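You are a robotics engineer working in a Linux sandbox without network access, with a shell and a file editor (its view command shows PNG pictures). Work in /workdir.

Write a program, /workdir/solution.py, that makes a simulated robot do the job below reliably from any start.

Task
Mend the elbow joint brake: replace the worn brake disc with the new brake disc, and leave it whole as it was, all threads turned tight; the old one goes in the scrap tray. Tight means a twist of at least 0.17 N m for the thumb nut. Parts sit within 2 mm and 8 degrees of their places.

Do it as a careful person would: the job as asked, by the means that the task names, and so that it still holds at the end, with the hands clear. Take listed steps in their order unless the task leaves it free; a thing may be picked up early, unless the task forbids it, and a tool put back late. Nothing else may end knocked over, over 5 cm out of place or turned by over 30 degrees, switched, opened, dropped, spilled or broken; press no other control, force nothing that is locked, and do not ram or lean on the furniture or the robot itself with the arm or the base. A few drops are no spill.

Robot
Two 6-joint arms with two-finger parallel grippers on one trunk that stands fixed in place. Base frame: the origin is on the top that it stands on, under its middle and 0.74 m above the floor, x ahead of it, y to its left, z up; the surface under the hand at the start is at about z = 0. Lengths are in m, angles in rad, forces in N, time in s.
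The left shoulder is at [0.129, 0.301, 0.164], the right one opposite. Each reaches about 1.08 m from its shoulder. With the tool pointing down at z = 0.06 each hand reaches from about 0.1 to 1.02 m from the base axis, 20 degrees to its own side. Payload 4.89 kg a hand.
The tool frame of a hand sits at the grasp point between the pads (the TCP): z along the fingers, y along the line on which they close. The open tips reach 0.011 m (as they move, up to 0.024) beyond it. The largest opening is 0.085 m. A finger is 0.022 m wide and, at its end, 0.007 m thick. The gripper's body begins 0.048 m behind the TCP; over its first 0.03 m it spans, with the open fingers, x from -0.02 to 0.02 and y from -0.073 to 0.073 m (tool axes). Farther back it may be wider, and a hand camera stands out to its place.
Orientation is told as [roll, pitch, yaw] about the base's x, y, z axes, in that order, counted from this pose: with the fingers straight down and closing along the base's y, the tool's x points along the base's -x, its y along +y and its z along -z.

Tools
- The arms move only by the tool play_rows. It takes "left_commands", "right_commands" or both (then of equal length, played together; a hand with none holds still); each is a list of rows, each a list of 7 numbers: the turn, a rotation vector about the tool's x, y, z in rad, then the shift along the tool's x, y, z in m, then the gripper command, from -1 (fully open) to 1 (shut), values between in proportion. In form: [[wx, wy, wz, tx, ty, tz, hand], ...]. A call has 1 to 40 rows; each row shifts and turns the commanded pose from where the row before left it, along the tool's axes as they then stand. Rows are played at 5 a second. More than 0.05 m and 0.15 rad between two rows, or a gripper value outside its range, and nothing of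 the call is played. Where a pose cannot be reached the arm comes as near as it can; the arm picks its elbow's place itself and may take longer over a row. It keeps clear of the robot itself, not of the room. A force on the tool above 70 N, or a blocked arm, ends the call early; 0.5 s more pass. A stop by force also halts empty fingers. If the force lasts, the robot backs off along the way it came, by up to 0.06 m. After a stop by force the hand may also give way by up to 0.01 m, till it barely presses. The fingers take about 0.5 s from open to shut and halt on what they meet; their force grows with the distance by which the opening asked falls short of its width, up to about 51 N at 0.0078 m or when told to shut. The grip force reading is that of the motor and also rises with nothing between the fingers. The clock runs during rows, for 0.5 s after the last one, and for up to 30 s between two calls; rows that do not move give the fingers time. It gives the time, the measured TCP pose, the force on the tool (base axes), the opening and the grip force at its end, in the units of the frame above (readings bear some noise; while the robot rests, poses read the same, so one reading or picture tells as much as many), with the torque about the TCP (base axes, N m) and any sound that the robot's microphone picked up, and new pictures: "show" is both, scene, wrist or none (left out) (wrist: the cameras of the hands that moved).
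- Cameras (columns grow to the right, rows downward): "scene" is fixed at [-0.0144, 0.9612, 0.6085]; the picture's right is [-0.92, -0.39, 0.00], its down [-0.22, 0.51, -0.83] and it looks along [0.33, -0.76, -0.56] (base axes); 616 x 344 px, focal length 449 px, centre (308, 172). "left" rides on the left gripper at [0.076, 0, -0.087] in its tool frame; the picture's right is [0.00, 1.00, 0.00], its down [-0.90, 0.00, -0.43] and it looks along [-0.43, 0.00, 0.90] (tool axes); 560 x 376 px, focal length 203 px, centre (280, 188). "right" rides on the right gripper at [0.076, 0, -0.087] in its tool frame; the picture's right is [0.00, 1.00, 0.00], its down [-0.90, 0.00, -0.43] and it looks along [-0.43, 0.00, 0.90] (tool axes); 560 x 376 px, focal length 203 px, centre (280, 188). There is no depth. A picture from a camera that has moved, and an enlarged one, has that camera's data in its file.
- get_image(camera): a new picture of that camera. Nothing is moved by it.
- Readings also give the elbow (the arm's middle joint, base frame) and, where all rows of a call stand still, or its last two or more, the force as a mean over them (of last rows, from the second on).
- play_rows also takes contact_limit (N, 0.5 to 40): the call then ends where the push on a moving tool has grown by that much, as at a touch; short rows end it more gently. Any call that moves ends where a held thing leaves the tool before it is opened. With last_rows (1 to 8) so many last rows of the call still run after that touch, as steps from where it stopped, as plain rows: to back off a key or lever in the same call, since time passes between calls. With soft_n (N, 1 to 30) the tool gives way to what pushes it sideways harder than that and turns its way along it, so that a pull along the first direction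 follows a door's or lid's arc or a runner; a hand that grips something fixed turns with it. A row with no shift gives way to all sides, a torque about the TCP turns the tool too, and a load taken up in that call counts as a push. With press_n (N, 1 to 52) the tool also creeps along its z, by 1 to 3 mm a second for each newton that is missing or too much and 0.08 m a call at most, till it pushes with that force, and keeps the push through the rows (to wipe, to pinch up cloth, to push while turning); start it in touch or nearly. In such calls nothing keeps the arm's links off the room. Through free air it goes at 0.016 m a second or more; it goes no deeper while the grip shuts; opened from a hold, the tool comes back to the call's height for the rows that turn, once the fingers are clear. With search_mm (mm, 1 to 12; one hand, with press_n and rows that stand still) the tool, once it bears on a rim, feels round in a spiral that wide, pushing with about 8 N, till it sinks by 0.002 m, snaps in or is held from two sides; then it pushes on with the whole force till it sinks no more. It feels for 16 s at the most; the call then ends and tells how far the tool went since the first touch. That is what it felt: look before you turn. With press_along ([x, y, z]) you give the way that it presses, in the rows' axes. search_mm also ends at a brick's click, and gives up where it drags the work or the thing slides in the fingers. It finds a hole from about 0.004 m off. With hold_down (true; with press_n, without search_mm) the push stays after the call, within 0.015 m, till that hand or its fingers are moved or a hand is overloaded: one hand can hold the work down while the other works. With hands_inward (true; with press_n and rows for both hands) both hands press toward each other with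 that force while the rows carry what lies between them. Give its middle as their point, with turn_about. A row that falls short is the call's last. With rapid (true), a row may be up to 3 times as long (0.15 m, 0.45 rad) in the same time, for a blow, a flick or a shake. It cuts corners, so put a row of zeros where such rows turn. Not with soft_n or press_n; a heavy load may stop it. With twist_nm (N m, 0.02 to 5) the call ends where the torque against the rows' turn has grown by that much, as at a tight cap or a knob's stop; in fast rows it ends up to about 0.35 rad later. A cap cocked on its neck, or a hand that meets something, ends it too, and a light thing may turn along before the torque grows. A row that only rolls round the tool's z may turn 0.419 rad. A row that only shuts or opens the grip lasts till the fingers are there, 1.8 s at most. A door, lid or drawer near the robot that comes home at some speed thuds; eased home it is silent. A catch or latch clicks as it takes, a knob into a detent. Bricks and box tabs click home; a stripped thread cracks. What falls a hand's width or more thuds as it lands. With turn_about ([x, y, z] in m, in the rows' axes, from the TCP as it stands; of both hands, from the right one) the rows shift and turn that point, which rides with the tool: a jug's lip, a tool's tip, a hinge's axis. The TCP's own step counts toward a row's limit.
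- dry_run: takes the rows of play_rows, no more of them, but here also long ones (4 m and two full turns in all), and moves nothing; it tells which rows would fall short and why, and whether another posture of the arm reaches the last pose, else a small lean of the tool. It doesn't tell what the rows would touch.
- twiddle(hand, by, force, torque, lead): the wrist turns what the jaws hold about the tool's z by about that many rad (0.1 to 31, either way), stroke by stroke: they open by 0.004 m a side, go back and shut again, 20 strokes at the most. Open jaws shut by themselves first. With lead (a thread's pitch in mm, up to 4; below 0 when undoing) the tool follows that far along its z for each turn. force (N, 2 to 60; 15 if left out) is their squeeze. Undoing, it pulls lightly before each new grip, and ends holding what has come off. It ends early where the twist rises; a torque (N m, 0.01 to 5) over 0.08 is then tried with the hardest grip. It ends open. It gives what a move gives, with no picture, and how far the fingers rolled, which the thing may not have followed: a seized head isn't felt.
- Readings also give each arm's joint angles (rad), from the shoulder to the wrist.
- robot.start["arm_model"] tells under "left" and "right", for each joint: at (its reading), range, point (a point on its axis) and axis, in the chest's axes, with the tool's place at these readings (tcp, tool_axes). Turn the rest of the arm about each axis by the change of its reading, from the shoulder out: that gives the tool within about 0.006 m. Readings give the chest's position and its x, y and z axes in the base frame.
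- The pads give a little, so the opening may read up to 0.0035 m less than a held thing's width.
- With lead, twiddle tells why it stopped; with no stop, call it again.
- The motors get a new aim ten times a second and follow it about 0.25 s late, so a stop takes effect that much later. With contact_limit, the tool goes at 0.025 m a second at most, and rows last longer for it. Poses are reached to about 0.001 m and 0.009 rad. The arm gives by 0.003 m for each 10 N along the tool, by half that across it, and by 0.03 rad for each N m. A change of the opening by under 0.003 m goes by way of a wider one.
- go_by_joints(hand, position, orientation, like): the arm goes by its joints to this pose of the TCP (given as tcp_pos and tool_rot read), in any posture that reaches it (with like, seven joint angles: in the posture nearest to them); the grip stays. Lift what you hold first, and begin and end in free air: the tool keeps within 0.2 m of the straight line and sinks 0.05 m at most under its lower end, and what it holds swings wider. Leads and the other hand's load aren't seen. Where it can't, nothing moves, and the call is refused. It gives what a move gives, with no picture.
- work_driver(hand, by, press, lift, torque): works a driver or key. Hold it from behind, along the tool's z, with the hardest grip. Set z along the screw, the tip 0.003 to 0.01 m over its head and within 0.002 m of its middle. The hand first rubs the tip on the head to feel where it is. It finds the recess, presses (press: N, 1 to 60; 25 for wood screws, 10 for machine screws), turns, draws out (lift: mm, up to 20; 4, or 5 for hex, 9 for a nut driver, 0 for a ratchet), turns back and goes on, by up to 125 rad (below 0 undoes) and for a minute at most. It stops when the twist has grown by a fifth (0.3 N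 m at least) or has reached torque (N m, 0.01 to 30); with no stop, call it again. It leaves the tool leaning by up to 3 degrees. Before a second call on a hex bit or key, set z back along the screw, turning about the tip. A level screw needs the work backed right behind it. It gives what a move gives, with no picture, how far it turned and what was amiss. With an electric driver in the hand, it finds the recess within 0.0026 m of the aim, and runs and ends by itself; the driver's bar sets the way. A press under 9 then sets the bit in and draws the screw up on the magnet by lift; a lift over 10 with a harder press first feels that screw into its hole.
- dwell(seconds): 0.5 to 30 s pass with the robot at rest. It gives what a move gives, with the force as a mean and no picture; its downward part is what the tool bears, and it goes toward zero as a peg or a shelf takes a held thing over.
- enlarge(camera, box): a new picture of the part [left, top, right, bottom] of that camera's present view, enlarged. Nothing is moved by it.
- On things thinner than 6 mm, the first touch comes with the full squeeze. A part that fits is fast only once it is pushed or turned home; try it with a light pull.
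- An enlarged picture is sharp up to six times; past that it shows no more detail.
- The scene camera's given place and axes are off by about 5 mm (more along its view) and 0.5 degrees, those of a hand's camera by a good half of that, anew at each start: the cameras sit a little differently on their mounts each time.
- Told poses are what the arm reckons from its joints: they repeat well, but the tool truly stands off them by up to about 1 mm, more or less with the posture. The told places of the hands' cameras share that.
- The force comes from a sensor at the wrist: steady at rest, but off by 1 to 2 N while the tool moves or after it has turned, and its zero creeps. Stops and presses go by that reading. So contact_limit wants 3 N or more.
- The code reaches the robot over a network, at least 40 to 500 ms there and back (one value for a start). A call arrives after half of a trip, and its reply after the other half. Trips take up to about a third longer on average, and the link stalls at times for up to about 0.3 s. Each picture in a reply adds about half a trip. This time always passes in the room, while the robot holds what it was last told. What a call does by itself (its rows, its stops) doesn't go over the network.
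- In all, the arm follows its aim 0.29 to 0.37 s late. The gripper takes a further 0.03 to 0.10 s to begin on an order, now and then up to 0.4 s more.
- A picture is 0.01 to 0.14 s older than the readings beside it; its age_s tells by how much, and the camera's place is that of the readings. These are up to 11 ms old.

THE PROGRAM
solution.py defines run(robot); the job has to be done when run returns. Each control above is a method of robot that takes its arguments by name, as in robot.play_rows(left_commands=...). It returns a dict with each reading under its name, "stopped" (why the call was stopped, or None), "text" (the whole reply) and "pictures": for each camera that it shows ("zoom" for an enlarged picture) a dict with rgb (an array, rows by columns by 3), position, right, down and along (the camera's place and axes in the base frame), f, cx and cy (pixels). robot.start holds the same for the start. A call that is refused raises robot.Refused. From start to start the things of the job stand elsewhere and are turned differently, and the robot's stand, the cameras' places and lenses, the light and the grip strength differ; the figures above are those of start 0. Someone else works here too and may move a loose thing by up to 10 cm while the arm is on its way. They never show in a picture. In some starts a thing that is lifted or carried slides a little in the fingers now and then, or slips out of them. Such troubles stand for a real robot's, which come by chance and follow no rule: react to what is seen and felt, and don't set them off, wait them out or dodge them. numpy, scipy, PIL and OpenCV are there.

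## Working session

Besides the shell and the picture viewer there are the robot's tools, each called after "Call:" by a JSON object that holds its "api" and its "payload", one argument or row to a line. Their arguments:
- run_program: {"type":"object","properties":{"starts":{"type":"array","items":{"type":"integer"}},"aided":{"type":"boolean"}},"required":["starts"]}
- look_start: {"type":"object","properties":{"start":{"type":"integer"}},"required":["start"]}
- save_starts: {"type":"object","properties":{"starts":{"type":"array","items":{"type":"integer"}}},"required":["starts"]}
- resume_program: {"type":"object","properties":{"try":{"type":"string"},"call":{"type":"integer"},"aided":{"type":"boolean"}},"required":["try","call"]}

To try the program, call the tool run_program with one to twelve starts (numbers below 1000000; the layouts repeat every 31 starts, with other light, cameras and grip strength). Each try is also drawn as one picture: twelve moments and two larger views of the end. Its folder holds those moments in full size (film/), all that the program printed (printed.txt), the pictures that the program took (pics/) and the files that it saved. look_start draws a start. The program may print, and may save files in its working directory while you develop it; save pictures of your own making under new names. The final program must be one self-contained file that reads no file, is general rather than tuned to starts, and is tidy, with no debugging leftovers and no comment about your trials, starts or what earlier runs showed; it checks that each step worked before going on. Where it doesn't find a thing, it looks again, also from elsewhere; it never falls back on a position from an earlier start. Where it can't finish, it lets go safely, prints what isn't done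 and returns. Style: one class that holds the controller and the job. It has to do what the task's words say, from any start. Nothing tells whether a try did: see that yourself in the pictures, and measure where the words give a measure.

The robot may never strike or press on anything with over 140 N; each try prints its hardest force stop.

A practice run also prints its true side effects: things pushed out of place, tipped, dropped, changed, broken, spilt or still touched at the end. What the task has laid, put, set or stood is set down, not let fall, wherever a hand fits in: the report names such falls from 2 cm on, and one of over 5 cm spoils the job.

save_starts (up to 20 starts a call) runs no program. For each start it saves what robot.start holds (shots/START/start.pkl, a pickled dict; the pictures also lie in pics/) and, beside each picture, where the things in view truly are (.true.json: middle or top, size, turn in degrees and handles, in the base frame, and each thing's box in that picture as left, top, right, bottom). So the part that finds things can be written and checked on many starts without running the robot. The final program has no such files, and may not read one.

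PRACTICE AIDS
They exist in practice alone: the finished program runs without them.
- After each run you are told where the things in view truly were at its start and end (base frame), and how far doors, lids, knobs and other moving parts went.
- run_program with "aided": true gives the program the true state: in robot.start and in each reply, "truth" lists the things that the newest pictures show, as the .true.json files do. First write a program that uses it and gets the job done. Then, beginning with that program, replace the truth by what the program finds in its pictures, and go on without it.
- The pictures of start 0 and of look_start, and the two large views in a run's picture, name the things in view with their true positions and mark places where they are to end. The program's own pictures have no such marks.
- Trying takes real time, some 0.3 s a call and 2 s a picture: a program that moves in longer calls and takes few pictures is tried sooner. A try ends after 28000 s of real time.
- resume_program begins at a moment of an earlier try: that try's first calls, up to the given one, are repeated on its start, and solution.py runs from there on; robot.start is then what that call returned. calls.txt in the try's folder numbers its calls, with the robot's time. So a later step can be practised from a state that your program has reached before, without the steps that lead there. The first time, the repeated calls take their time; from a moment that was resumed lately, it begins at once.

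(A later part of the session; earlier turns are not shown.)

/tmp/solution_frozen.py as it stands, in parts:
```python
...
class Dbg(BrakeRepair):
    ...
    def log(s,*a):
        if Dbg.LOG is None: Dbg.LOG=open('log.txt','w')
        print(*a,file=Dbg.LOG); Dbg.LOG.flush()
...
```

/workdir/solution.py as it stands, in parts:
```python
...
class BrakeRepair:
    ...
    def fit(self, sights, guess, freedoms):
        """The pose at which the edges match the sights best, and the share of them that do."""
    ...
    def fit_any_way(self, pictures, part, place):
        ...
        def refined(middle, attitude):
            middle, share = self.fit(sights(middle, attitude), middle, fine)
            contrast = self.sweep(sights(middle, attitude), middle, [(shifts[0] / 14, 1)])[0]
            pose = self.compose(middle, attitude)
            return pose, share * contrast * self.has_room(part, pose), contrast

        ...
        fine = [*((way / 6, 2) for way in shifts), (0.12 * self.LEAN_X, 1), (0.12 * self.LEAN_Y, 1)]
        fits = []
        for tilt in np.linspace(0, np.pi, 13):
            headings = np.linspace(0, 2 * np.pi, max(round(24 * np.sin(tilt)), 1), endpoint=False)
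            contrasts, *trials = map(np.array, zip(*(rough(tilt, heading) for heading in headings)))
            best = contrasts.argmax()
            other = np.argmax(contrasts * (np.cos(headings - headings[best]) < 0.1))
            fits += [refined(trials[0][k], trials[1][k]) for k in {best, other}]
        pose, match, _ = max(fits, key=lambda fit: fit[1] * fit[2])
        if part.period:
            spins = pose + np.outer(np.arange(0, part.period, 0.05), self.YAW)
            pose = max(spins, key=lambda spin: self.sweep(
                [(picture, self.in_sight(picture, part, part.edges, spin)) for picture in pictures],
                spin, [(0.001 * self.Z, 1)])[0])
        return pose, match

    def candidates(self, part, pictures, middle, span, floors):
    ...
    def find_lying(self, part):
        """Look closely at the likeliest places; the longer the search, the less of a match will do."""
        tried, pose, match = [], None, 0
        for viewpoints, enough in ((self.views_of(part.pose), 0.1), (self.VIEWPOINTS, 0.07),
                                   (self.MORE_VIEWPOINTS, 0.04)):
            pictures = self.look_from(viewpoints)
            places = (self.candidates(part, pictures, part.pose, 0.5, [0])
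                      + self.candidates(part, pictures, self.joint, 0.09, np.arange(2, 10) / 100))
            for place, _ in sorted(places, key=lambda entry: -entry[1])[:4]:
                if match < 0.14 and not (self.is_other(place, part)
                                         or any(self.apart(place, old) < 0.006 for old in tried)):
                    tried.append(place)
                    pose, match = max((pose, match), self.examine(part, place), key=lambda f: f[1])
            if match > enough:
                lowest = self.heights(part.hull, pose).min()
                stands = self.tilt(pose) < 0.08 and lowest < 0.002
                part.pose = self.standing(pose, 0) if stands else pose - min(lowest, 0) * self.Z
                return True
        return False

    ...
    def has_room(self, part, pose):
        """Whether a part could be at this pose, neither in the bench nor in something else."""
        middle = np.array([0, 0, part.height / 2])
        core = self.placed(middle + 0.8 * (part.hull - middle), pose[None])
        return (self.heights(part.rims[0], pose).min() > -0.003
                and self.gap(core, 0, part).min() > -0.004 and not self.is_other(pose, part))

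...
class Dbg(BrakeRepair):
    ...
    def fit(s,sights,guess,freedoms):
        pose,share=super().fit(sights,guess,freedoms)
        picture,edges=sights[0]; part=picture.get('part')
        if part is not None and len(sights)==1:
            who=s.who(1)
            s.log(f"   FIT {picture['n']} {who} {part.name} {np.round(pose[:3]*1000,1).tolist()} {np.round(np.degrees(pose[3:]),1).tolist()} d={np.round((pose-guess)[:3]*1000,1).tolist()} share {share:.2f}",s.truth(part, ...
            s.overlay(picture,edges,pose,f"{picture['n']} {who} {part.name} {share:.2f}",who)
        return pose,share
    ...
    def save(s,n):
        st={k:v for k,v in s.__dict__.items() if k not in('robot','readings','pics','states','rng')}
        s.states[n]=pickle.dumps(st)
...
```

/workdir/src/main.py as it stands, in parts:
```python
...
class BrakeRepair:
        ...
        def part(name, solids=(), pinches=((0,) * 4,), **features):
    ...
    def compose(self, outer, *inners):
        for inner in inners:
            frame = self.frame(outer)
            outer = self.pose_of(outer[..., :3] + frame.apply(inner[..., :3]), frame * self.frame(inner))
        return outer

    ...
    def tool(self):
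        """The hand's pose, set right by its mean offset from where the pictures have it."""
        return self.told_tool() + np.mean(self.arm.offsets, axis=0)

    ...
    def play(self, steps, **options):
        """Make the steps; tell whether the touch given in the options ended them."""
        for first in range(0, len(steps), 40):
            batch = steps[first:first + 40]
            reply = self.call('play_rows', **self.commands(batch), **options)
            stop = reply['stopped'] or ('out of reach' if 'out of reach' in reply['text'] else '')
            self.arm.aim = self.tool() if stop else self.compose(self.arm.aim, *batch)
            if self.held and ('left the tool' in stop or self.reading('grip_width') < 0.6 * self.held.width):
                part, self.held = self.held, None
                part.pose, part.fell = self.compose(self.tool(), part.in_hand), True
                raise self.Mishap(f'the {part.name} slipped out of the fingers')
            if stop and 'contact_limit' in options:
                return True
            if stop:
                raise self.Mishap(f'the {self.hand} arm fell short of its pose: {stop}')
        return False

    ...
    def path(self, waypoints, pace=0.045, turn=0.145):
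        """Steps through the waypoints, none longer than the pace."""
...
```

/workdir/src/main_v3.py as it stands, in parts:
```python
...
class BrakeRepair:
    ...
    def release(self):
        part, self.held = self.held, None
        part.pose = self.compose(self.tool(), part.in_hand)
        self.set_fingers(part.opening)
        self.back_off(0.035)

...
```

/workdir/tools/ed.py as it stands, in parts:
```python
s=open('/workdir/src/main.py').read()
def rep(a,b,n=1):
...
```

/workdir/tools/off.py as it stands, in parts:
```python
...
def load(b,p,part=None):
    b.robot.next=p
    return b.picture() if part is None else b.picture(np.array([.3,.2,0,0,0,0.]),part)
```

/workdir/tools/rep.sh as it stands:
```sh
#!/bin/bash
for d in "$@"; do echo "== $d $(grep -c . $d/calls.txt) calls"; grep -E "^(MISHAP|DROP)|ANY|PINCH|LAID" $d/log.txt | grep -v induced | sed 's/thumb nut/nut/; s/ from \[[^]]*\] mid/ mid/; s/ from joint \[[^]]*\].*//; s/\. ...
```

```bash
cd /workdir && python - <<'EOF'
import sys; sys.path.insert(0,'tools'); from ed import *
rep("""                part.pose, part.fell = self.compose(self.tool(), part.in_hand), True
""","""                part.pose = self.compose(self.tool(), part.in_hand)
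                part.mounted, part.fell = False, True
""")
open('/workdir/src/main.py','w').write(__import__('ed').s)
EOF
sleep 560; python -c "
import pickle;print(len(pickle.load(open('/workdir/v/d_true.pkl','rb'))))"; cat /tmp/dump.log
```

```text
50
```

```bash
cd /workdir && cat > /tmp/mkfalse.py <<'EOF'
import pickle
C=[c for c in pickle.load(open('/workdir/v/all.pkl','rb')) if c['tilt']<0]
pickle.dump(C,open('/workdir/v/false.pkl','wb')); print(len(C))
EOF
python /tmp/mkfalse.py; while pgrep -f dumpfits >/dev/null; do sleep 10; done; OMP_NUM_THREADS=1 python tools/dumpfits.py v/false.pkl v/d_false.pkl
```

```text
102
Still running in the background as job /tmp/bash_jobs.1000/45dc32716630 (pid 8164).
```

```bash
cd /workdir; pgrep -fa dumpfits; cat /tmp/bash_jobs.1000/45dc32716630/stdout; ls -la v/d_*.pkl; python -c "
import pickle;print(len(pickle.load(open('/workdir/v/d_true.pkl','rb'))))"
```

```text
102
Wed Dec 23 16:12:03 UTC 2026
-rw-r--r-- 1 agent agent  255341 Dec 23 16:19 v/d_false.pkl
-rw-r--r-- 1 agent agent 1244786 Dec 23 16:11 v/d_true.pkl
151
```

```bash
cd /workdir && cat > tools/rank3.py <<'EOF'
import pickle,numpy as np,collections
T=pickle.load(open('v/d_true.pkl','rb')); F=pickle.load(open('v/d_false.pkl','rb'))
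def good(c,f): return np.linalg.norm(f['e'])<=3.2 and abs(f['tilt']-c['tilt'])<=7
def kind(c): return c['name'].split()[-1]
R={'s*c2':lambda f:f['share']*f['ct']**2,'c':lambda f:f['ct']*(f['share']>0),'s.5*c2':lambda f:f['share']**.5*f['ct']**2}
for p in (2,4,8):
  for q in (1,.5,.25):
    R[f's{q}*c2*nm{p}']=lambda f,p=p,q=q:f['share']**q*f['ct']**2*(1-f['tones'][.92,True])**p
for n,r in R.items():
    bad=[k for k,c in T.items() if c and not good(c,max(c['fits'],key=r))]
    print(n,len(bad),[(k,kind(T[k])[0],T[k]['tilt']) for k in bad])
print('none good',[k for k,c in T.items() if not c or not any(good(c,f) for f in c['fits'])])
EOF
python tools/rank3.py
```

```text
s*c2 8 [(17, 'n', 90), (44, 'c', 90), (45, 'c', 90), (46, 'c', 90), (48, 'n', 90), (51, 'c', 90), (52, 'c', 90), (81, 'n', 0)]
c 4 [(48, 'n', 90), (51, 'c', 90), (52, 'c', 90), (81, 'n', 0)]
s.5*c2 6 [(44, 'c', 90), (45, 'c', 90), (48, 'n', 90), (51, 'c', 90), (52, 'c', 90), (81, 'n', 0)]
s1*c2*nm2 11 [(4, 'm', 0), (39, 'm', 0), (44, 'c', 90), (45, 'c', 90), (48, 'n', 90), (51, 'c', 90), (52, 'c', 90), (55, 'm', 0), (81, 'n', 0), (83, 'm', 0), (123, 'm', 90)]
s0.5*c2*nm2 13 [(4, 'm', 0), (39, 'm', 0), (41, 'm', 0), (44, 'c', 90), (45, 'c', 90), (48, 'n', 90), (51, 'c', 90), (52, 'c', 90), (54, 'm', 0), (55, 'm', 0), (81, 'n', 0), (83, 'm', 0), (123, 'm', 90)]
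s0.25*c2*nm2 11 [(4, 'm', 0), (39, 'm', 0), (41, 'm', 0), (48, 'n', 90), (51, 'c', 90), (52, 'c', 90), (54, 'm', 0), (55, 'm', 0), (81, 'n', 0), (83, 'm', 0), (123, 'm', 90)]
s1*c2*nm4 15 [(4, 'm', 0), (22, 'm', 0), (39, 'm', 0), (41, 'm', 0), (44, 'c', 90), (45, 'c', 90), (48, 'n', 90), (51, 'c', 90), (52, 'c', 90), (54, 'm', 0), (55, 'm', 0), (81, 'n', 0), (83, 'm', 0), (121, 'm', 0), (123, 'm', 90)]
s0.5*c2*nm4 14 [(4, 'm', 0), (22, 'm', 0), (39, 'm', 0), (41, 'm', 0), (48, 'n', 90), (51, 'c', 90), (52, 'c', 90), (54, 'm', 0), (55, 'm', 0), (81, 'n', 0), (83, 'm', 0), (96, 'm', 0), (121, 'm', 0), (123, 'm', 90)]
s0.25*c2*nm4 16 [(3, 'm', 0), (4, 'm', 0), (22, 'm', 0), (39, 'm', 0), (41, 'm', 0), (48, 'n', 90), (51, 'c', 90), (52, 'c', 90), (54, 'm', 0), (55, 'm', 0), (77, 'm', 0), (81, 'n', 0), (83, 'm', 0), (96, 'm', 0), (121, 'm', 0), (123, 'm', 90)]
s1*c2*nm8 18 [(3, 'm', 0), (4, 'm', 0), (22, 'm', 0), (39, 'm', 0), (41, 'm', 0), (45, 'c', 90), (48, 'n', 90), (51, 'c', 90), (52, 'c', 90), (54, 'm', 0), (55, 'm', 0), (77, 'm', 0), (81, 'n', 0), (83, 'm', 0), (96, 'm', 0), (121, 'm', 0), (122, 'm', 0), (123, 'm', 90)]
s0.5*c2*nm8 23 [(3, 'm', 0), (4, 'm', 0), (22, 'm', 0), (39, 'm', 0), (40, 'm', 0), (41, 'm', 0), (45, 'c', 90), (48, 'n', 90), (51, 'c', 90), (52, 'c', 90), (54, 'm', 0), (55, 'm', 0), (74, 'm', 0), (77, 'm', 0), (78, 'm', 0), (81, 'n', 0), (83, 'm', 0), (96, 'm', 0), (118, 'm', 180), (119, 'm', 0), (121, 'm', 0), (122, 'm', 0), (123, 'm', 90)]
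s0.25*c2*nm8 24 [(3, 'm', 0), (4, 'm', 0), (22, 'm', 0), (39, 'm', 0), (40, 'm', 0), (41, 'm', 0), (45, 'c', 90), (48, 'n', 90), (51, 'c', 90), (52, 'c', 90), (54, 'm', 0), (55, 'm', 0), (66, 'm', 0), (74, 'm', 0), (77, 'm', 0), (78, 'm', 0), (81, 'n', 0), (83, 'm', 0), (96, 'm', 0), (118, 'm', 180), (119, 'm', 0), (121, 'm', 0), (122, 'm', 0), (123, 'm', 90)]
none good [48, 81]
```

```bash
cd /workdir && cat > /tmp/r4.py <<'EOF'
import pickle,numpy as np
T=pickle.load(open('v/d_true.pkl','rb'))
for k in (44,45,51,52,81,48):
    c=T[k]; print(k,c['run'],c['n'],c['name'],c['tilt'])
    for f in sorted(c['fits'],key=lambda f:-f['ct'])[:4]: print(f"    t{f['tilt']:.0f} e={np.round(f['e']).tolist()} s {f['share']:.2f} c {f['ct']:.3f} mat {f['tones'][.92,True]:.2f} {f['tones'][.8,True]:.2f}")
F=pickle.load(open('v/d_false.pkl','rb'))
for kind in('cover','magnet','nut','disc'):
    for lab,D in(('true',T),('false',F)):
        B=[max(c['fits'],key=lambda f:f['ct']*(f['share']>0)) for c in D.values() if c and kind in c['name']]
        B=[f for f in B if f['share']>0]
        for nm,fn in(('c',lambda f:f['ct']),('s*c',lambda f:f['ct']*f['share'])):
            v=np.sort([fn(f) for f in B]); print(kind,lab,len(B),nm,np.round(v[:9] if lab=='true' else v[-9:],3).tolist())
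EOF
python /tmp/r4.py
```

```text
44 025_start6 305 cover 90
    t92 e=[-0.0, 1.0, -1.0] s 0.24 c 0.183 mat 0.03 0.01
    t94 e=[14.0, -3.0, -0.0] s 0.31 c 0.178 mat 0.06 0.01
    t92 e=[16.0, -4.0, -1.0] s 0.26 c 0.165 mat 0.09 0.02
    t107 e=[4.0, 2.0, -5.0] s 0.00 c 0.161 mat 0.04 0.01
45 025_start6 926 cover 90
    t91 e=[-1.0, 0.0, -0.0] s 0.25 c 0.172 mat 0.05 0.02
    t86 e=[20.0, -3.0, 0.0] s 0.33 c 0.170 mat 0.10 0.04
    t97 e=[15.0, -3.0, -1.0] s 0.26 c 0.163 mat 0.04 0.01
    t85 e=[-2.0, -1.0, 2.0] s 0.25 c 0.155 mat 0.07 0.05
51 025_start9 101 cover 90
    t95 e=[6.0, 12.0, 1.0] s 0.26 c 0.159 mat 0.09 0.01
    t100 e=[2.0, 6.0, -2.0] s 0.00 c 0.150 mat 0.01 0.00
    t82 e=[10.0, 21.0, 2.0] s 0.24 c 0.145 mat 0.17 0.16
    t91 e=[1.0, -2.0, 1.0] s 0.22 c 0.144 mat 0.09 0.03
52 025_start9 311 cover 90
    t99 e=[1.0, 2.0, 0.0] s 0.28 c 0.169 mat 0.03 0.01
    t86 e=[9.0, 19.0, 1.0] s 0.31 c 0.167 mat 0.16 0.16
    t91 e=[-0.0, -1.0, -0.0] s 0.23 c 0.167 mat 0.06 0.02
    t82 e=[-0.0, -2.0, 0.0] s 0.00 c 0.162 mat 0.07 0.04
81 022_start2 144 first thumb nut 0
    t68 e=[-3.0, 2.0, -15.0] s 0.24 c 0.247 mat 0.00 0.01
    t111 e=[-3.0, 2.0, -16.0] s 0.22 c 0.205 mat 0.00 0.00
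    t116 e=[-5.0, -9.0, -16.0] s 0.23 c 0.205 mat 0.00 0.00
    t81 e=[0.0, -1.0, -16.0] s 0.22 c 0.204 mat 0.01 0.00
48 025_start7 142 first thumb nut 90
    t74 e=[6.0, -5.0, -71.0] s 0.00 c 0.242 mat 0.00 0.00
    t78 e=[7.0, -6.0, -74.0] s 0.00 c 0.240 mat 0.00 0.00
    t72 e=[6.0, -6.0, -69.0] s 0.00 c 0.239 mat 0.00 0.00
    t134 e=[16.0, -11.0, -58.0] s 0.31 c 0.231 mat 0.00 0.00
cover true 34 c [0.151, 0.159, 0.168, 0.169, 0.172, 0.173, 0.174, 0.183, 0.184]
cover true 34 s*c [0.042, 0.042, 0.043, 0.044, 0.047, 0.052, 0.061, 0.094, 0.094]
cover false 15 c [0.148, 0.218, 0.249, 0.251, 0.259, 0.271, 0.284, 0.291, 0.291]
cover false 15 s*c [0.048, 0.058, 0.086, 0.103, 0.106, 0.109, 0.118, 0.137, 0.147]
magnet true 29 c [0.26, 0.328, 0.329, 0.33, 0.331, 0.333, 0.341, 0.342, 0.344]
magnet true 29 s*c [0.095, 0.173, 0.176, 0.19, 0.194, 0.196, 0.198, 0.202, 0.207]
magnet false 5 c [0.121, 0.199, 0.231, 0.261, 0.29]
magnet false 5 s*c [0.028, 0.085, 0.093, 0.113, 0.144]
nut true 48 c [0.231, 0.247, 0.321, 0.365, 0.371, 0.375, 0.375, 0.376, 0.384]
nut true 48 s*c [0.058, 0.071, 0.109, 0.14, 0.149, 0.157, 0.169, 0.174, 0.176]
nut false 0 c []
nut false 0 s*c []
disc true 40 c [0.336, 0.342, 0.347, 0.353, 0.355, 0.355, 0.356, 0.357, 0.36]
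disc true 40 s*c [0.143, 0.186, 0.194, 0.196, 0.199, 0.205, 0.205, 0.212, 0.214]
disc false 10 c [0.095, 0.105, 0.118, 0.124, 0.128, 0.14, 0.179, 0.274, 0.303]
disc false 10 s*c [0.015, 0.019, 0.03, 0.034, 0.037, 0.045, 0.061, 0.086, 0.114]
```

```bash
cd /workdir && grep -h "CAL " runs/025_start{6,9,2,4,5,7}/log.txt | cut -c1-150; while pgrep -f dumpfits >/dev/null; do sleep 5; done; python /tmp/r4.py | tail -16 | grep false
```

```text
   CAL cover [272.19, 275.31, 44.0, 0.0, 0.0, 0.0] [-1.16, -1.27, 2.72, -3.17, -2.29, -0.39]
   CAL cover [273.22, 274.03, 44.0, 0.0, 0.0, 0.0] [1.7, -2.16, 4.73, 1.64, 4.45, 0.71]
   CAL brake [273.28, 274.07, 0.0, 0.0, 0.0, 1572.75] [1.81, -1.41, 5.08, 5.21, 4.05, 0.54]
   CAL cover [273.34, 275.78, 44.0, 0.0, 0.0, 0.0] [-1.25, -0.89, 5.88, -1.15, -3.41, -0.62]
   CAL brake [273.16, 275.68, 0.0, 0.0, 0.0, -1565.35] [-1.38, 0.08, 5.78, 4.31, -2.4, -0.34]
   CAL cover [323.27, 224.14, 44.0, 0.0, 0.0, 0.0] [1.56, -0.56, 2.94, -1.04, 0.98, -0.13]
   CAL brake [323.35, 224.12, 0.0, 0.0, 0.0, 1571.07] [2.08, -0.32, 3.51, -0.47, -1.83, -1.89]
   CAL cover [273.64, 174.82, 44.0, 0.0, 0.0, 0.0] [0.28, -1.36, 3.18, -1.96, 4.1, 1.14]
   CAL brake [273.64, 174.78, 0.0, 0.0, 0.0, 1569.48] [0.09, -1.22, 3.7, -1.79, 4.66, 1.33]
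   CAL cover [323.31, 225.79, 44.0, 0.0, 0.0, 0.0] [1.34, -2.04, 0.4, -4.64, -1.45, -1.3]
   CAL brake [323.22, 225.71, 0.0, 0.0, 0.0, 1575.85] [1.49, -1.73, 1.21, -3.23, -1.89, -1.68]
cover false 36 c [0.278, 0.28, 0.284, 0.291, 0.291, 0.292, 0.292, 0.293, 0.298]
cover false 36 s*c [0.118, 0.118, 0.12, 0.128, 0.131, 0.137, 0.137, 0.139, 0.147]
magnet false 26 c [0.228, 0.23, 0.231, 0.231, 0.236, 0.261, 0.261, 0.29, 0.295]
magnet false 26 s*c [0.072, 0.075, 0.082, 0.085, 0.093, 0.096, 0.113, 0.117, 0.144]
nut false 3 c [0.21, 0.304, 0.307]
nut false 3 s*c [0.035, 0.119, 0.12]
disc false 10 c [0.095, 0.105, 0.118, 0.124, 0.128, 0.14, 0.179, 0.274, 0.303]
disc false 10 s*c [0.015, 0.019, 0.03, 0.034, 0.037, 0.045, 0.061, 0.086, 0.114]
```

```bash
cd /workdir && python - <<'EOF'
import re,glob,numpy as np,collections
D=collections.defaultdict(list)
for f in sorted(glob.glob('runs/025*/log.txt')):
    for l in open(f):
        m=re.search(r'ANY (\d+) (.*) from .* mid \[(.*?)\] tilt (\d+) share ([\d.]+).*?(TRUE \[(.*?)\])?',l)
        if m:
            t=re.search(r'TRUE \[(.*?)\]',l); mid=np.array(eval(m[3])); d=np.linalg.norm(mid-np.array(eval(t[1]))*1000) if t else 999
            D[m[2].split()[-1],d<25].append((float(m[5]),f[9:-8],m[1],np.round(mid).astype(int).tolist()))
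for k,v in sorted(D.items()):
    v.sort(); print(k,len(v),[x[0] for x in v[:12]] if k[1] else v[-5:])
EOF
```

```text
('cover', np.False_) 90 [(0.03, 'start9', '392', [389, 226, 64]), (0.03, 'start9', '546', [184, 46, 68]), (0.03, 'start9', '605', [390, 226, 73]), (0.03, 'start9', '688', [385, 192, 76]), (0.05, 'start6', '74', [78, 248, 58])]
('cover', np.True_) 34 [0.03, 0.04, 0.04, 0.05, 0.05, 0.05, 0.05, 0.05, 0.05, 0.05, 0.05, 0.05]
('disc', np.False_) 8 [(0.02, 'start2', '641', [422, 467, 27]), (0.02, 'start2', '669', [406, 154, 27]), (0.02, 'start2', '709', [142, 420, 26]), (0.02, 'start2', '730', [141, 414, 35]), (0.03, 'start2', '683', [122, 374, 27])]
('disc', np.True_) 15 [0.2, 0.2, 0.22, 0.23, 0.23, 0.24, 0.24, 0.24, 0.24, 0.24, 0.26, 0.26]
('magnet', np.False_) 1 [(0.06, 'start12', '451', [504, 187, 35])]
('magnet', np.True_) 13 [0.21, 0.21, 0.22, 0.24, 0.26, 0.26, 0.27, 0.28, 0.28, 0.29, 0.29, 0.29]
('nut', np.False_) 142 [(0.06, 'start11', '275', [226, 222, 9]), (0.06, 'start11', '591', [218, 246, 9]), (0.06, 'start11', '857', [215, 209, 10]), (0.06, 'start7', '363', [163, 97, 9]), (0.07, 'start11', '908', [212, 207, 10])]
('nut', np.True_) 28 [0.0, 0.0, 0.0, 0.0, 0.0, 0.0, 0.0, 0.0, 0.0, 0.0, 0.13, 0.18]
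```

```bash
cd /workdir && python - <<'EOF'
import sys; sys.path.insert(0,'tools'); from ed import *
rep("return pose, share * contrast * self.has_room(part, pose), contrast","return pose, contrast * self.has_room(part, pose), share")
rep("pose, match, _ = max(fits, key=lambda fit: fit[1] * fit[2])","pose, contrast, share = max(fits, key=lambda fit: fit[1])")
rep("""                spin, [(0.001 * self.Z, 1)])[0])
        return pose, match
""","""                spin, [(0.001 * self.Z, 1)])[0])
        return pose, share * contrast
""")
rep("(self.MORE_VIEWPOINTS, 0.04)):","(self.MORE_VIEWPOINTS, 0.035)):")
save()
EOF
echo "INJECT={'cover':.3,'magnet':.45,'disc':.4,'nut':.4}; SEED=3" >> solution.py; python -c "import solution"
```

```text
(no output)
```

Call:
{"api": "run_program", "payload": {
  "starts": [0,1,2,3,6,7,8,10,11,13,17,18],
  "aided": true
}}

```text
start 0: the program ran to its end; ended at 4042 s after 1974 calls; force stops 0; side effects: none; picture: runs/026_start0/film.png
truly, at the start (base frame, m): new brake disc middle [0.227, 0.371, 0.008], turned 138.0 degrees; joint cover middle [0.273, 0.275, 0.083], turned -90.0 degrees; scrap top [0.292, 0.519, 0.004], turned -69.0 degrees; leaflet middle [0.499, 0.394, 0.133], turned -97.0 degrees; legend plate middle [0.308, -0.01, 0.018], turned -90.0 degrees; red contact block middle [0.213, -0.02, 0.022], turned -90.0 degrees; cable gland middle [0.306, -0.102, 0.01], turned -75.0 degrees; green contact block middle [0.213, -0.065, 0.022], turned -90.0 degrees; red contact block middle [0.213, -0.11, 0.022], turned -90.0 degrees; scrap tray middle [0.292, 0.519, 0.011], turned -69.0 degrees; leaflet middle [0.572, -0.265, 0.133], turned -90.0 degrees
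truly, at the end (base frame, m): new brake disc middle [0.273, 0.275, 0.058], turned 150.0 degrees; joint cover middle [0.273, 0.275, 0.083], turned 94.0 degrees; worn brake disc middle [0.298, 0.517, 0.012], turned -65.0 degrees; scrap top [0.293, 0.519, 0.004], turned -69.0 degrees; legend plate middle [0.308, -0.01, 0.018], turned -90.0 degrees; cable gland middle [0.306, -0.102, 0.01], turned -75.0 degrees; leaflet middle [0.572, -0.265, 0.133], turned -90.0 degrees; green contact block middle [0.213, -0.065, 0.022], turned -90.0 degrees; red contact block middle [0.213, -0.11, 0.022], turned -90.0 degrees; red contact block middle [0.213, -0.02, 0.022], turned -90.0 degrees
remove: (induced) the cover slipped
remove: the fingers did not close on the cover
remove: no hand can get at the cover
remove: the first thumb nut slipped out of the fingers
remove: (induced) the second thumb nut slipped
scrap: (induced) the worn disc slipped
scrap: the worn disc slipped out of the fingers
scrap: the worn disc slipped out of the fingers
mount: (induced) the new disc slipped
fasten: the first thumb nut slipped out of the fingers
fasten: no hand can get at the first thumb nut
fasten: no hand can get at the first thumb nut
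fasten: there is no free place for the first thumb nut

start 1: the program ran to its end; ended at 1494 s after 759 calls; force stops 0; side effects: none; picture: runs/026_start1/film.png
truly, at the start (base frame, m): new brake disc middle [0.187, 0.177, 0.008], turned -172.0 degrees; joint cover middle [0.323, 0.225, 0.083], turned -90.0 degrees; scrap top [0.3, 0.395, 0.004], turned -79.0 degrees; legend plate middle [0.358, -0.06, 0.018], turned -90.0 degrees; leaflet middle [0.521, 0.381, 0.133], turned -94.0 degrees; cable gland middle [0.356, -0.152, 0.01], turned -75.0 degrees; scrap tray middle [0.3, 0.395, 0.011], turned -79.0 degrees; green contact block middle [0.263, -0.115, 0.022], turned -90.0 degrees; red contact block middle [0.263, -0.16, 0.022], turned -90.0 degrees
truly, at the end (base frame, m): new brake disc middle [0.323, 0.225, 0.058], turned -150.0 degrees; joint cover middle [0.323, 0.225, 0.083], turned -67.0 degrees; worn brake disc middle [0.301, 0.394, 0.012], turned -115.0 degrees; scrap top [0.3, 0.395, 0.004], turned -79.0 degrees; legend plate middle [0.358, -0.06, 0.018], turned -90.0 degrees; cable gland middle [0.356, -0.152, 0.01], turned -75.0 degrees; red contact block middle [0.263, -0.07, 0.022], turned -90.0 degrees; green contact block middle [0.263, -0.115, 0.022], turned -90.0 degrees; red contact block middle [0.263, -0.16, 0.022], turned -90.0 degrees; leaflet middle [0.622, -0.315, 0.133], turned -90.0 degrees
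remove: (induced) the cover slipped
mount: (induced) the magnet slipped
mount: (induced) the magnet slipped
fasten: (induced) the second thumb nut slipped

start 2: the program ran to its end; ended at 1266 s after 773 calls; force stops 0; side effects: br worn was dropped, not set down; picture: runs/026_start2/film.png
truly, at the start (base frame, m): new brake disc middle [0.156, 0.148, 0.008], turned 178.0 degrees; joint cover middle [0.273, 0.275, 0.083], turned -90.0 degrees; scrap top [0.286, 0.521, 0.004], turned -98.0 degrees; legend plate middle [0.308, -0.01, 0.018], turned -90.0 degrees; scrap tray middle [0.286, 0.521, 0.011], turned -98.0 degrees; cable gland middle [0.306, -0.102, 0.01], turned -75.0 degrees; red contact block middle [0.213, -0.02, 0.022], turned -90.0 degrees; green contact block middle [0.213, -0.065, 0.022], turned -90.0 degrees; leaflet middle [0.526, 0.467, 0.133], turned -84.0 degrees; leaflet middle [0.572, -0.265, 0.133], turned -90.0 degrees; red contact block middle [0.213, -0.11, 0.022], turned -90.0 degrees
truly, at the end (base frame, m): new brake disc middle [0.156, 0.148, 0.008], turned 178.0 degrees; brake magnet middle [0.372, 0.137, 0.012], turned -142.0 degrees; thumb nut middle [0.293, 0.375, 0.008], turned -44.0 degrees; thumb nut middle [0.273, 0.155, 0.008], turned -95.0 degrees; joint cover middle [0.404, 0.232, 0.039], turned 54.0 degrees; worn brake disc middle [0.433, 0.323, 0.028], turned 29.0 degrees; scrap top [0.286, 0.521, 0.004], turned -98.0 degrees; legend plate middle [0.308, -0.01, 0.018], turned -90.0 degrees; cable gland middle [0.306, -0.102, 0.01], turned -75.0 degrees; leaflet middle [0.572, -0.265, 0.133], turned -90.0 degrees; green contact block middle [0.213, -0.065, 0.022], turned -90.0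 degrees; red contact block middle [0.213, -0.11, 0.022], turned -90.0 degrees; red contact block middle [0.213, -0.02, 0.022], turned -90.0 degrees
remove: (induced) the cover slipped
remove: (induced) the magnet slipped
scrap: the worn disc slipped out of the fingers
scrap: no hand can get at the worn disc
scrap: no hand can get at the worn disc
scrap: no hand can get at the worn disc
scrap: no hand can get at the worn disc
scrap: no hand can get at the worn disc
scrap: no hand can get at the worn disc
scrap: no hand can get at the worn disc
Stopped: no hand can get at the worn disc. Not done: put the worn disc in the scrap tray; find the shaft; fit the new disc; fit the magnet; screw on the first thumb nut; screw on the second thumb nut; fit the cover

start 3: the program ran to its end; ended at 1478 s after 779 calls; force stops 0; side effects: none; picture: runs/026_start3/film.png
truly, at the start (base frame, m): new brake disc middle [0.397, 0.372, 0.008], turned -172.0 degrees; joint cover middle [0.323, 0.225, 0.083], turned -90.0 degrees; scrap top [0.331, 0.51, 0.004], turned -122.0 degrees; scrap tray middle [0.331, 0.51, 0.011], turned -122.0 degrees; leaflet middle [0.611, 0.412, 0.133], turned -94.0 degrees; legend plate middle [0.358, -0.06, 0.018], turned -90.0 degrees; red contact block middle [0.263, -0.07, 0.022], turned -90.0 degrees; green contact block middle [0.263, -0.115, 0.022], turned -90.0 degrees; cable gland middle [0.356, -0.152, 0.01], turned -75.0 degrees; red contact block middle [0.263, -0.16, 0.022], turned -90.0 degrees
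truly, at the end (base frame, m): new brake disc middle [0.323, 0.225, 0.058], turned -151.0 degrees; joint cover middle [0.323, 0.225, 0.083], turned -90.0 degrees; worn brake disc middle [0.33, 0.507, 0.012], turned 45.0 degrees; scrap top [0.331, 0.51, 0.004], turned -122.0 degrees; legend plate middle [0.358, -0.06, 0.018], turned -90.0 degrees; cable gland middle [0.356, -0.152, 0.01], turned -75.0 degrees; red contact block middle [0.263, -0.07, 0.022], turned -90.0 degrees; green contact block middle [0.265, -0.114, 0.022], turned -91.0 degrees; red contact block middle [0.263, -0.16, 0.022], turned -90.0 degrees; leaflet middle [0.622, -0.315, 0.133], turned -90.0 degrees
remove: (induced) the first thumb nut slipped
remove: the fingers met something on the way to the first thumb nut
remove: the magnet slipped out of the fingers
fasten: the first thumb nut is not where it was expected

start 6: the program ran to its end; ended at 3082 s after 1371 calls; force stops 0; side effects: none; picture: runs/026_start6/film.png
truly, at the start (base frame, m): new brake disc middle [0.364, 0.134, 0.008], turned -130.0 degrees; joint cover middle [0.273, 0.275, 0.083], turned -90.0 degrees; scrap top [0.263, 0.436, 0.004], turned 71.0 degrees; legend plate middle [0.308, -0.01, 0.018], turned -90.0 degrees; leaflet middle [0.533, 0.391, 0.133], turned -94.0 degrees; cable gland middle [0.306, -0.102, 0.01], turned -75.0 degrees; scrap tray middle [0.263, 0.436, 0.011], turned 71.0 degrees; leaflet middle [0.572, -0.265, 0.133], turned -90.0 degrees
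truly, at the end (base frame, m): new brake disc middle [0.273, 0.275, 0.058], turned -90.0 degrees; joint cover middle [0.273, 0.275, 0.083], turned -90.0 degrees; worn brake disc middle [0.263, 0.432, 0.012], turned -113.0 degrees; scrap top [0.263, 0.436, 0.004], turned 71.0 degrees; legend plate middle [0.308, -0.01, 0.018], turned -90.0 degrees; cable gland middle [0.306, -0.102, 0.01], turned -75.0 degrees; leaflet middle [0.572, -0.265, 0.133], turned -90.0 degrees; green contact block middle [0.213, -0.065, 0.022], turned -90.0 degrees; red contact block middle [0.213, -0.11, 0.022], turned -90.0 degrees; red contact block middle [0.213, -0.02, 0.022], turned -90.0 degrees
remove: (induced) the first thumb nut slipped
remove: (induced) the second thumb nut slipped
remove: the fingers met something on the way to the second thumb nut
remove: the second thumb nut slipped out of the fingers
remove: the magnet slipped out of the fingers
mount: (induced) the new disc slipped
mount: (induced) the new disc slipped
fasten: the first thumb nut slipped out of the fingers
fasten: the fingers did not close on the first thumb nut

start 7: the program ran to its end; ended at 1388 s after 823 calls; force stops 0; side effects: none; picture: runs/026_start7/film.png
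truly, at the start (base frame, m): new brake disc middle [0.148, 0.073, 0.008], turned 142.0 degrees; joint cover middle [0.323, 0.225, 0.083], turned -90.0 degrees; scrap top [0.274, 0.433, 0.004], turned -129.0 degrees; legend plate middle [0.358, -0.06, 0.018], turned -90.0 degrees; scrap tray middle [0.274, 0.433, 0.011], turned -129.0 degrees; red contact block middle [0.263, -0.07, 0.022], turned -90.0 degrees; green contact block middle [0.263, -0.115, 0.022], turned -90.0 degrees; leaflet middle [0.591, 0.357, 0.133], turned -95.0 degrees; cable gland middle [0.356, -0.152, 0.01], turned -75.0 degrees; red contact block middle [0.263, -0.16, 0.022], turned -90.0 degrees
truly, at the end (base frame, m): new brake disc middle [0.323, 0.225, 0.058], turned 150.0 degrees; joint cover middle [0.323, 0.225, 0.083], turned -15.0 degrees; worn brake disc middle [0.273, 0.432, 0.012], turned -85.0 degrees; scrap top [0.274, 0.433, 0.004], turned -129.0 degrees; legend plate middle [0.358, -0.06, 0.018], turned -90.0 degrees; cable gland middle [0.356, -0.152, 0.01], turned -75.0 degrees; red contact block middle [0.263, -0.07, 0.022], turned -90.0 degrees; green contact block middle [0.263, -0.115, 0.022], turned -90.0 degrees; red contact block middle [0.263, -0.16, 0.022], turned -90.0 degrees; leaflet middle [0.622, -0.315, 0.133], turned -90.0 degrees
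remove: the cover slipped out of the fingers
remove: (induced) the first thumb nut slipped
remove: (induced) the magnet slipped
scrap: the worn disc slipped out of the fingers
fasten: (induced) the first thumb nut slipped

start 8: the program ran to its end; ended at 1093 s after 673 calls; force stops 0; side effects: none; picture: runs/026_start8/film.png
truly, at the start (base frame, m): new brake disc middle [0.067, 0.22, 0.008], turned -53.0 degrees; joint cover middle [0.273, 0.275, 0.083], turned -90.0 degrees; scrap top [0.272, 0.562, 0.004], turned -63.0 degrees; leaflet middle [0.477, 0.412, 0.133], turned -85.0 degrees; scrap tray middle [0.272, 0.562, 0.011], turned -63.0 degrees; legend plate middle [0.308, -0.01, 0.018], turned -90.0 degrees; leaflet middle [0.572, -0.265, 0.133], turned -90.0 degrees; cable gland middle [0.306, -0.102, 0.01], turned -75.0 degrees
truly, at the end (base frame, m): joint cover middle [0.273, 0.275, 0.083], turned -90.0 degrees; worn brake disc middle [0.27, 0.566, 0.012], turned 64.0 degrees; scrap top [0.272, 0.562, 0.004], turned -63.0 degrees; legend plate middle [0.308, -0.01, 0.018], turned -90.0 degrees; cable gland middle [0.306, -0.102, 0.01], turned -75.0 degrees; leaflet middle [0.572, -0.265, 0.133], turned -90.0 degrees; green contact block middle [0.213, -0.065, 0.022], turned -90.0 degrees; red contact block middle [0.213, -0.11, 0.022], turned -90.0 degrees; red contact block middle [0.213, -0.02, 0.022], turned -90.0 degrees
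remove: (induced) the second thumb nut slipped
remove: (induced) the magnet slipped
scrap: (induced) the worn disc slipped
mount: (induced) the new disc slipped

start 10: the program ran to its end; ended at 1424 s after 798 calls; force stops 0; side effects: none; picture: runs/026_start10/film.png
truly, at the start (base frame, m): new brake disc middle [0.198, 0.085, 0.008], turned 111.0 degrees; joint cover middle [0.323, 0.225, 0.083], turned -90.0 degrees; scrap top [0.317, 0.488, 0.004], turned -127.0 degrees; legend plate middle [0.358, -0.06, 0.018], turned -90.0 degrees; leaflet middle [0.585, 0.407, 0.133], turned -104.0 degrees; red contact block middle [0.263, -0.07, 0.022], turned -90.0 degrees; green contact block middle [0.263, -0.115, 0.022], turned -90.0 degrees; cable gland middle [0.356, -0.152, 0.01], turned -75.0 degrees; red contact block middle [0.263, -0.16, 0.022], turned -90.0 degrees; scrap tray middle [0.317, 0.488, 0.011], turned -127.0 degrees
truly, at the end (base frame, m): joint cover middle [0.323, 0.225, 0.083], turned -27.0 degrees; worn brake disc middle [0.315, 0.485, 0.012], turned -114.0 degrees; scrap top [0.317, 0.488, 0.004], turned -127.0 degrees; legend plate middle [0.358, -0.06, 0.018], turned -90.0 degrees; cable gland middle [0.356, -0.152, 0.01], turned -75.0 degrees; red contact block middle [0.263, -0.07, 0.022], turned -90.0 degrees; green contact block middle [0.263, -0.115, 0.022], turned -90.0 degrees; red contact block middle [0.263, -0.16, 0.022], turned -90.0 degrees; leaflet middle [0.622, -0.315, 0.133], turned -90.0 degrees
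remove: (induced) the cover slipped
fasten: (induced) the first thumb nut slipped
fasten: the fingers did not close on the first thumb nut
fasten: (induced) the first thumb nut slipped
fasten: (induced) the second thumb nut slipped

start 11: the program ran to its end; ended at 1325 s after 718 calls; force stops 0; side effects: none; picture: runs/026_start11/film.png
truly, at the start (base frame, m): new brake disc middle [0.207, 0.232, 0.008], turned -98.0 degrees; joint cover middle [0.323, 0.225, 0.083], turned -90.0 degrees; scrap top [0.286, 0.399, 0.004], turned -63.0 degrees; leaflet middle [0.597, 0.381, 0.133], turned -100.0 degrees; legend plate middle [0.358, -0.06, 0.018], turned -90.0 degrees; cable gland middle [0.356, -0.152, 0.01], turned -75.0 degrees; scrap tray middle [0.286, 0.399, 0.011], turned -63.0 degrees; red contact block middle [0.263, -0.07, 0.022], turned -90.0 degrees; green contact block middle [0.263, -0.115, 0.022], turned -90.0 degrees
truly, at the end (base frame, m): joint cover middle [0.323, 0.225, 0.083], turned -90.0 degrees; worn brake disc middle [0.286, 0.399, 0.012], turned -114.0 degrees; scrap top [0.286, 0.399, 0.004], turned -63.0 degrees; legend plate middle [0.358, -0.06, 0.018], turned -90.0 degrees; cable gland middle [0.356, -0.152, 0.01], turned -75.0 degrees; red contact block middle [0.263, -0.07, 0.022], turned -90.0 degrees; green contact block middle [0.263, -0.115, 0.022], turned -90.0 degrees; red contact block middle [0.263, -0.16, 0.022], turned -90.0 degrees; leaflet middle [0.622, -0.315, 0.133], turned -90.0 degrees
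remove: (induced) the magnet slipped
mount: (induced) the magnet slipped
fasten: (induced) the first thumb nut slipped
fasten: (induced) the second thumb nut slipped

start 13: the program ran to its end; ended at 1610 s after 877 calls; force stops 0; side effects: none; picture: runs/026_start13/film.png
truly, at the start (base frame, m): new brake disc middle [0.272, 0.408, 0.008], turned 5.0 degrees; joint cover middle [0.323, 0.225, 0.083], turned -90.0 degrees; scrap top [0.357, 0.524, 0.004], turned -88.0 degrees; scrap tray middle [0.357, 0.524, 0.011], turned -88.0 degrees; legend plate middle [0.358, -0.06, 0.018], turned -90.0 degrees; red contact block middle [0.263, -0.07, 0.022], turned -90.0 degrees; green contact block middle [0.263, -0.115, 0.022], turned -90.0 degrees; cable gland middle [0.356, -0.152, 0.01], turned -75.0 degrees; leaflet middle [0.626, 0.269, 0.133], turned -93.0 degrees; red contact block middle [0.263, -0.16, 0.022], turned -90.0 degrees
truly, at the end (base frame, m): new brake disc middle [0.323, 0.225, 0.058], turned 30.0 degrees; joint cover middle [0.323, 0.225, 0.083], turned -129.0 degrees; worn brake disc middle [0.356, 0.523, 0.012], turned 13.0 degrees; scrap top [0.357, 0.524, 0.004], turned -88.0 degrees; legend plate middle [0.358, -0.06, 0.018], turned -90.0 degrees; cable gland middle [0.356, -0.152, 0.01], turned -75.0 degrees; red contact block middle [0.263, -0.07, 0.022], turned -90.0 degrees; green contact block middle [0.263, -0.115, 0.022], turned -90.0 degrees; red contact block middle [0.263, -0.16, 0.022], turned -90.0 degrees; leaflet middle [0.622, -0.315, 0.133], turned -90.0 degrees
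remove: (induced) the cover slipped
remove: (induced) the magnet slipped
scrap: (induced) the worn disc slipped
scrap: (induced) the worn disc slipped

start 17: the program ran to its end; ended at 1064 s after 639 calls; force stops 0; side effects: none; picture: runs/026_start17/film.png
truly, at the start (base frame, m): new brake disc middle [0.215, 0.422, 0.008], turned -165.0 degrees; joint cover middle [0.273, 0.275, 0.083], turned -90.0 degrees; scrap top [0.235, 0.584, 0.004], turned -111.0 degrees; leaflet middle [0.478, 0.392, 0.133], turned -98.0 degrees; scrap tray middle [0.235, 0.584, 0.011], turned -111.0 degrees; legend plate middle [0.308, -0.01, 0.018], turned -90.0 degrees; cable gland middle [0.306, -0.102, 0.01], turned -75.0 degrees; red contact block middle [0.213, -0.02, 0.022], turned -90.0 degrees; green contact block middle [0.213, -0.065, 0.022], turned -90.0 degrees; red contact block middle [0.213, -0.11, 0.022], turned -90.0 degrees; leaflet middle [0.572, -0.265, 0.133], turned -90.0 degrees
truly, at the end (base frame, m): joint cover middle [0.273, 0.275, 0.083], turned -27.0 degrees; worn brake disc middle [0.235, 0.588, 0.012], turned 77.0 degrees; scrap top [0.235, 0.584, 0.004], turned -111.0 degrees; legend plate middle [0.308, -0.01, 0.018], turned -90.0 degrees; cable gland middle [0.306, -0.102, 0.01], turned -75.0 degrees; leaflet middle [0.572, -0.265, 0.133], turned -90.0 degrees; green contact block middle [0.213, -0.065, 0.022], turned -90.0 degrees; red contact block middle [0.213, -0.11, 0.022], turned -90.0 degrees; red contact block middle [0.213, -0.02, 0.022], turned -90.0 degrees
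remove: (induced) the cover slipped
remove: (induced) the first thumb nut slipped
remove: (induced) the magnet slipped
mount: (induced) the new disc slipped

start 18: the program ran to its end; ended at 1615 s after 908 calls; force stops 0; side effects: none; picture: runs/026_start18/film.png
truly, at the start (base frame, m): new brake disc middle [0.216, 0.105, 0.008], turned 57.0 degrees; joint cover middle [0.323, 0.225, 0.083], turned -90.0 degrees; scrap top [0.336, 0.448, 0.004], turned -87.0 degrees; scrap tray middle [0.336, 0.448, 0.011], turned -87.0 degrees; leaflet middle [0.558, 0.36, 0.133], turned -75.0 degrees; legend plate middle [0.358, -0.06, 0.018], turned -90.0 degrees; cable gland middle [0.356, -0.152, 0.01], turned -75.0 degrees; red contact block middle [0.263, -0.07, 0.022], turned -90.0 degrees; green contact block middle [0.263, -0.115, 0.022], turned -90.0 degrees
truly, at the end (base frame, m): joint cover middle [0.323, 0.225, 0.083], turned -23.0 degrees; worn brake disc middle [0.335, 0.446, 0.012], turned -87.0 degrees; scrap top [0.336, 0.448, 0.004], turned -87.0 degrees; legend plate middle [0.358, -0.06, 0.018], turned -90.0 degrees; cable gland middle [0.356, -0.152, 0.01], turned -75.0 degrees; red contact block middle [0.263, -0.07, 0.022], turned -90.0 degrees; green contact block middle [0.263, -0.115, 0.022], turned -90.0 degrees; red contact block middle [0.263, -0.16, 0.022], turned -90.0 degrees; leaflet middle [0.622, -0.315, 0.133], turned -90.0 degrees
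remove: (induced) the cover slipped
remove: (induced) the magnet slipped
scrap: (induced) the worn disc slipped
scrap: (induced) the worn disc slipped
mount: the magnet does not go on
```

```bash
cd /workdir; N=24 F=8 W=130 tools/rep.sh runs/026_start2; N=70 W=125 tools/rep.sh runs/026_start0 | grep -v "share 0.0[0-3]"
```

```text
== runs/026_start2 773 calls
MISHAP call 321 the worn disc slipped out of the fingers
   ANY 347 worn disc mid [433.5, 323.6, 27.4] tilt 91 share 0.14 T [0.433, 0.323, 0.028] t90
   ANY 359 worn disc mid [349.2, 254.4, 29.7] tilt 116 share 0.02 T [0.433, 0.323, 0.028] t90
   ANY 383 worn disc mid [381.4, 168.6, 22.7] tilt 134 share 0.02 T [0.433, 0.323, 0.028] t90
MISHAP call 403 no hand can get at the worn disc
   ANY 428 worn disc mid [433.5, 324.2, 26.1] tilt 90 share 0.15 T [0.433, 0.323, 0.028] t90
MISHAP call 448 no hand can get at the worn disc
   ANY 473 worn disc mid [433.6, 323.4, 27.3] tilt 90 share 0.09 T [0.433, 0.323, 0.028] t90
   ANY 497 worn disc mid [433.3, 323.7, 26.7] tilt 90 share 0.13 T [0.433, 0.323, 0.028] t90
   ANY 509 worn disc mid [333.3, 274.6, 35.5] tilt 91 share 0.03 T [0.433, 0.323, 0.028] t90
MISHAP call 529 no hand can get at the worn disc
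   ANY 554 worn disc mid [433.2, 323.4, 27.5] tilt 90 share 0.11 T [0.433, 0.323, 0.028] t90
   ANY 566 worn disc mid [442.1, 291.6, 35.5] tilt 118 share 0.07 T [0.433, 0.323, 0.028] t90
   ANY 594 worn disc mid [334.1, 296.7, 29.3] tilt 74 share 0.02 T [0.433, 0.323, 0.028] t90
MISHAP call 612 no hand can get at the worn disc
   ANY 637 worn disc mid [433.5, 323.4, 27.5] tilt 91 share 0.14 T [0.433, 0.323, 0.028] t90
   ANY 661 worn disc mid [433.6, 323.6, 27] tilt 90 share 0.17 T [0.433, 0.323, 0.028] t90
MISHAP call 681 no hand can get at the worn disc
   ANY 706 worn disc mid [433.4, 323.8, 26.8] tilt 90 share 0.16 T [0.433, 0.323, 0.028] t90
MISHAP call 726 no hand can get at the worn disc
   ANY 751 worn disc mid [433.4, 323.9, 26.7] tilt 90 share 0.16 T [0.433, 0.323, 0.028] t90
MISHAP call 771 no hand can get at the worn disc
== runs/026_start0 1974 calls
DROP cover
   ANY 156 cover mid [36.6, 14.7, 52.8] tilt 91 share 0.04 T [-0.063, 0.178, 0.039] t180
   PINCH cover w=0.0/4.5 hand tilt 59 room
MISHAP call 232 the fingers did not close on the cover
   ANY 342 cover mid [27.7, 1.8, 52.8] tilt 102 share 0.04 T [-0.063, 0.178, 0.039] t180
MISHAP call 451 no hand can get at the cover
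   ANY 518 cover mid [-62.4, 178.8, 39.2] tilt 180 share 0.18 T [-0.063, 0.178, 0.039] t180
   PINCH cover w=4.0/4.5 hand tilt 50 room
   LAID cover tilt 90 hand 40 low -0.1 at
   ANY 563 cover mid [115.6, 195, 53.4] tilt 93 share 0.06 T [0.114, 0.196, 0.053] t90
   ANY 671 cover mid [116.3, 194.9, 53.5] tilt 93 share 0.06 T [0.114, 0.196, 0.053] t90
   PINCH cover w=35.2/35.5 hand tilt 14 room
   LAID cover tilt 31 hand 49 low 0.6 at
   ANY 752 cover mid [135.8, 172.4, 38.9] tilt 0 share 0.15 T [0.135, 0.172, 0.039] t0
MISHAP call 835 the first nut slipped out of the fingers
   ANY 860 first nut mid [286, 189.9, 7.9] tilt 1 share 0.25 T [0.286, 0.19, 0.008] t0
DROP second nut
   ANY 948 second nut mid [273.3, 311.1, 95.4] tilt 1 share 0.20 T [0.273, 0.311, 0.096] t0
   PINCH second nut w=22.8/22.8 hand tilt 1 room
   LAID second nut tilt 0 hand 0 low 2.8 at
   ANY 990 second nut mid [293.6, 135, 8.1] tilt 1 share 0.23 T [0.293, 0.135, 0.008] t0
DROP worn disc
   ANY 1071 worn disc mid [302.8, 501.8, 11.1] tilt 1 share 0.27 T [0.302, 0.502, 0.012] t0
   PINCH worn disc w=28.1/28.1 hand tilt 31 room
   LAID worn disc tilt 0 hand 30 low -0.8 at
   ANY 1122 worn disc mid [232.5, 156.7, 7.9] tilt 1 share 0.22 T [0.232, 0.157, 0.008] t0
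MISHAP call 1144 the worn disc slipped out of the fingers
   ANY 1170 worn disc mid [253.9, 119.5, 7.4] tilt 180 share 0.27 T [0.254, 0.12, 0.008] t180
   PINCH worn disc w=55.9/56.0 hand tilt 30 room
MISHAP call 1203 the worn disc slipped out of the fingers
   ANY 1232 worn disc mid [61, 1.3, 28.1] tilt 101 share 0.11 T [0.061, 0.001, 0.027] t100
   PINCH worn disc w=55.9/56.0 hand tilt 24 room
   LAID worn disc tilt 52 hand 68 low 1.0 at
   ANY 1333 worn disc mid [77.7, 21.9, 7.7] tilt 1 share 0.15 T [0.078, 0.022, 0.008] t0
```

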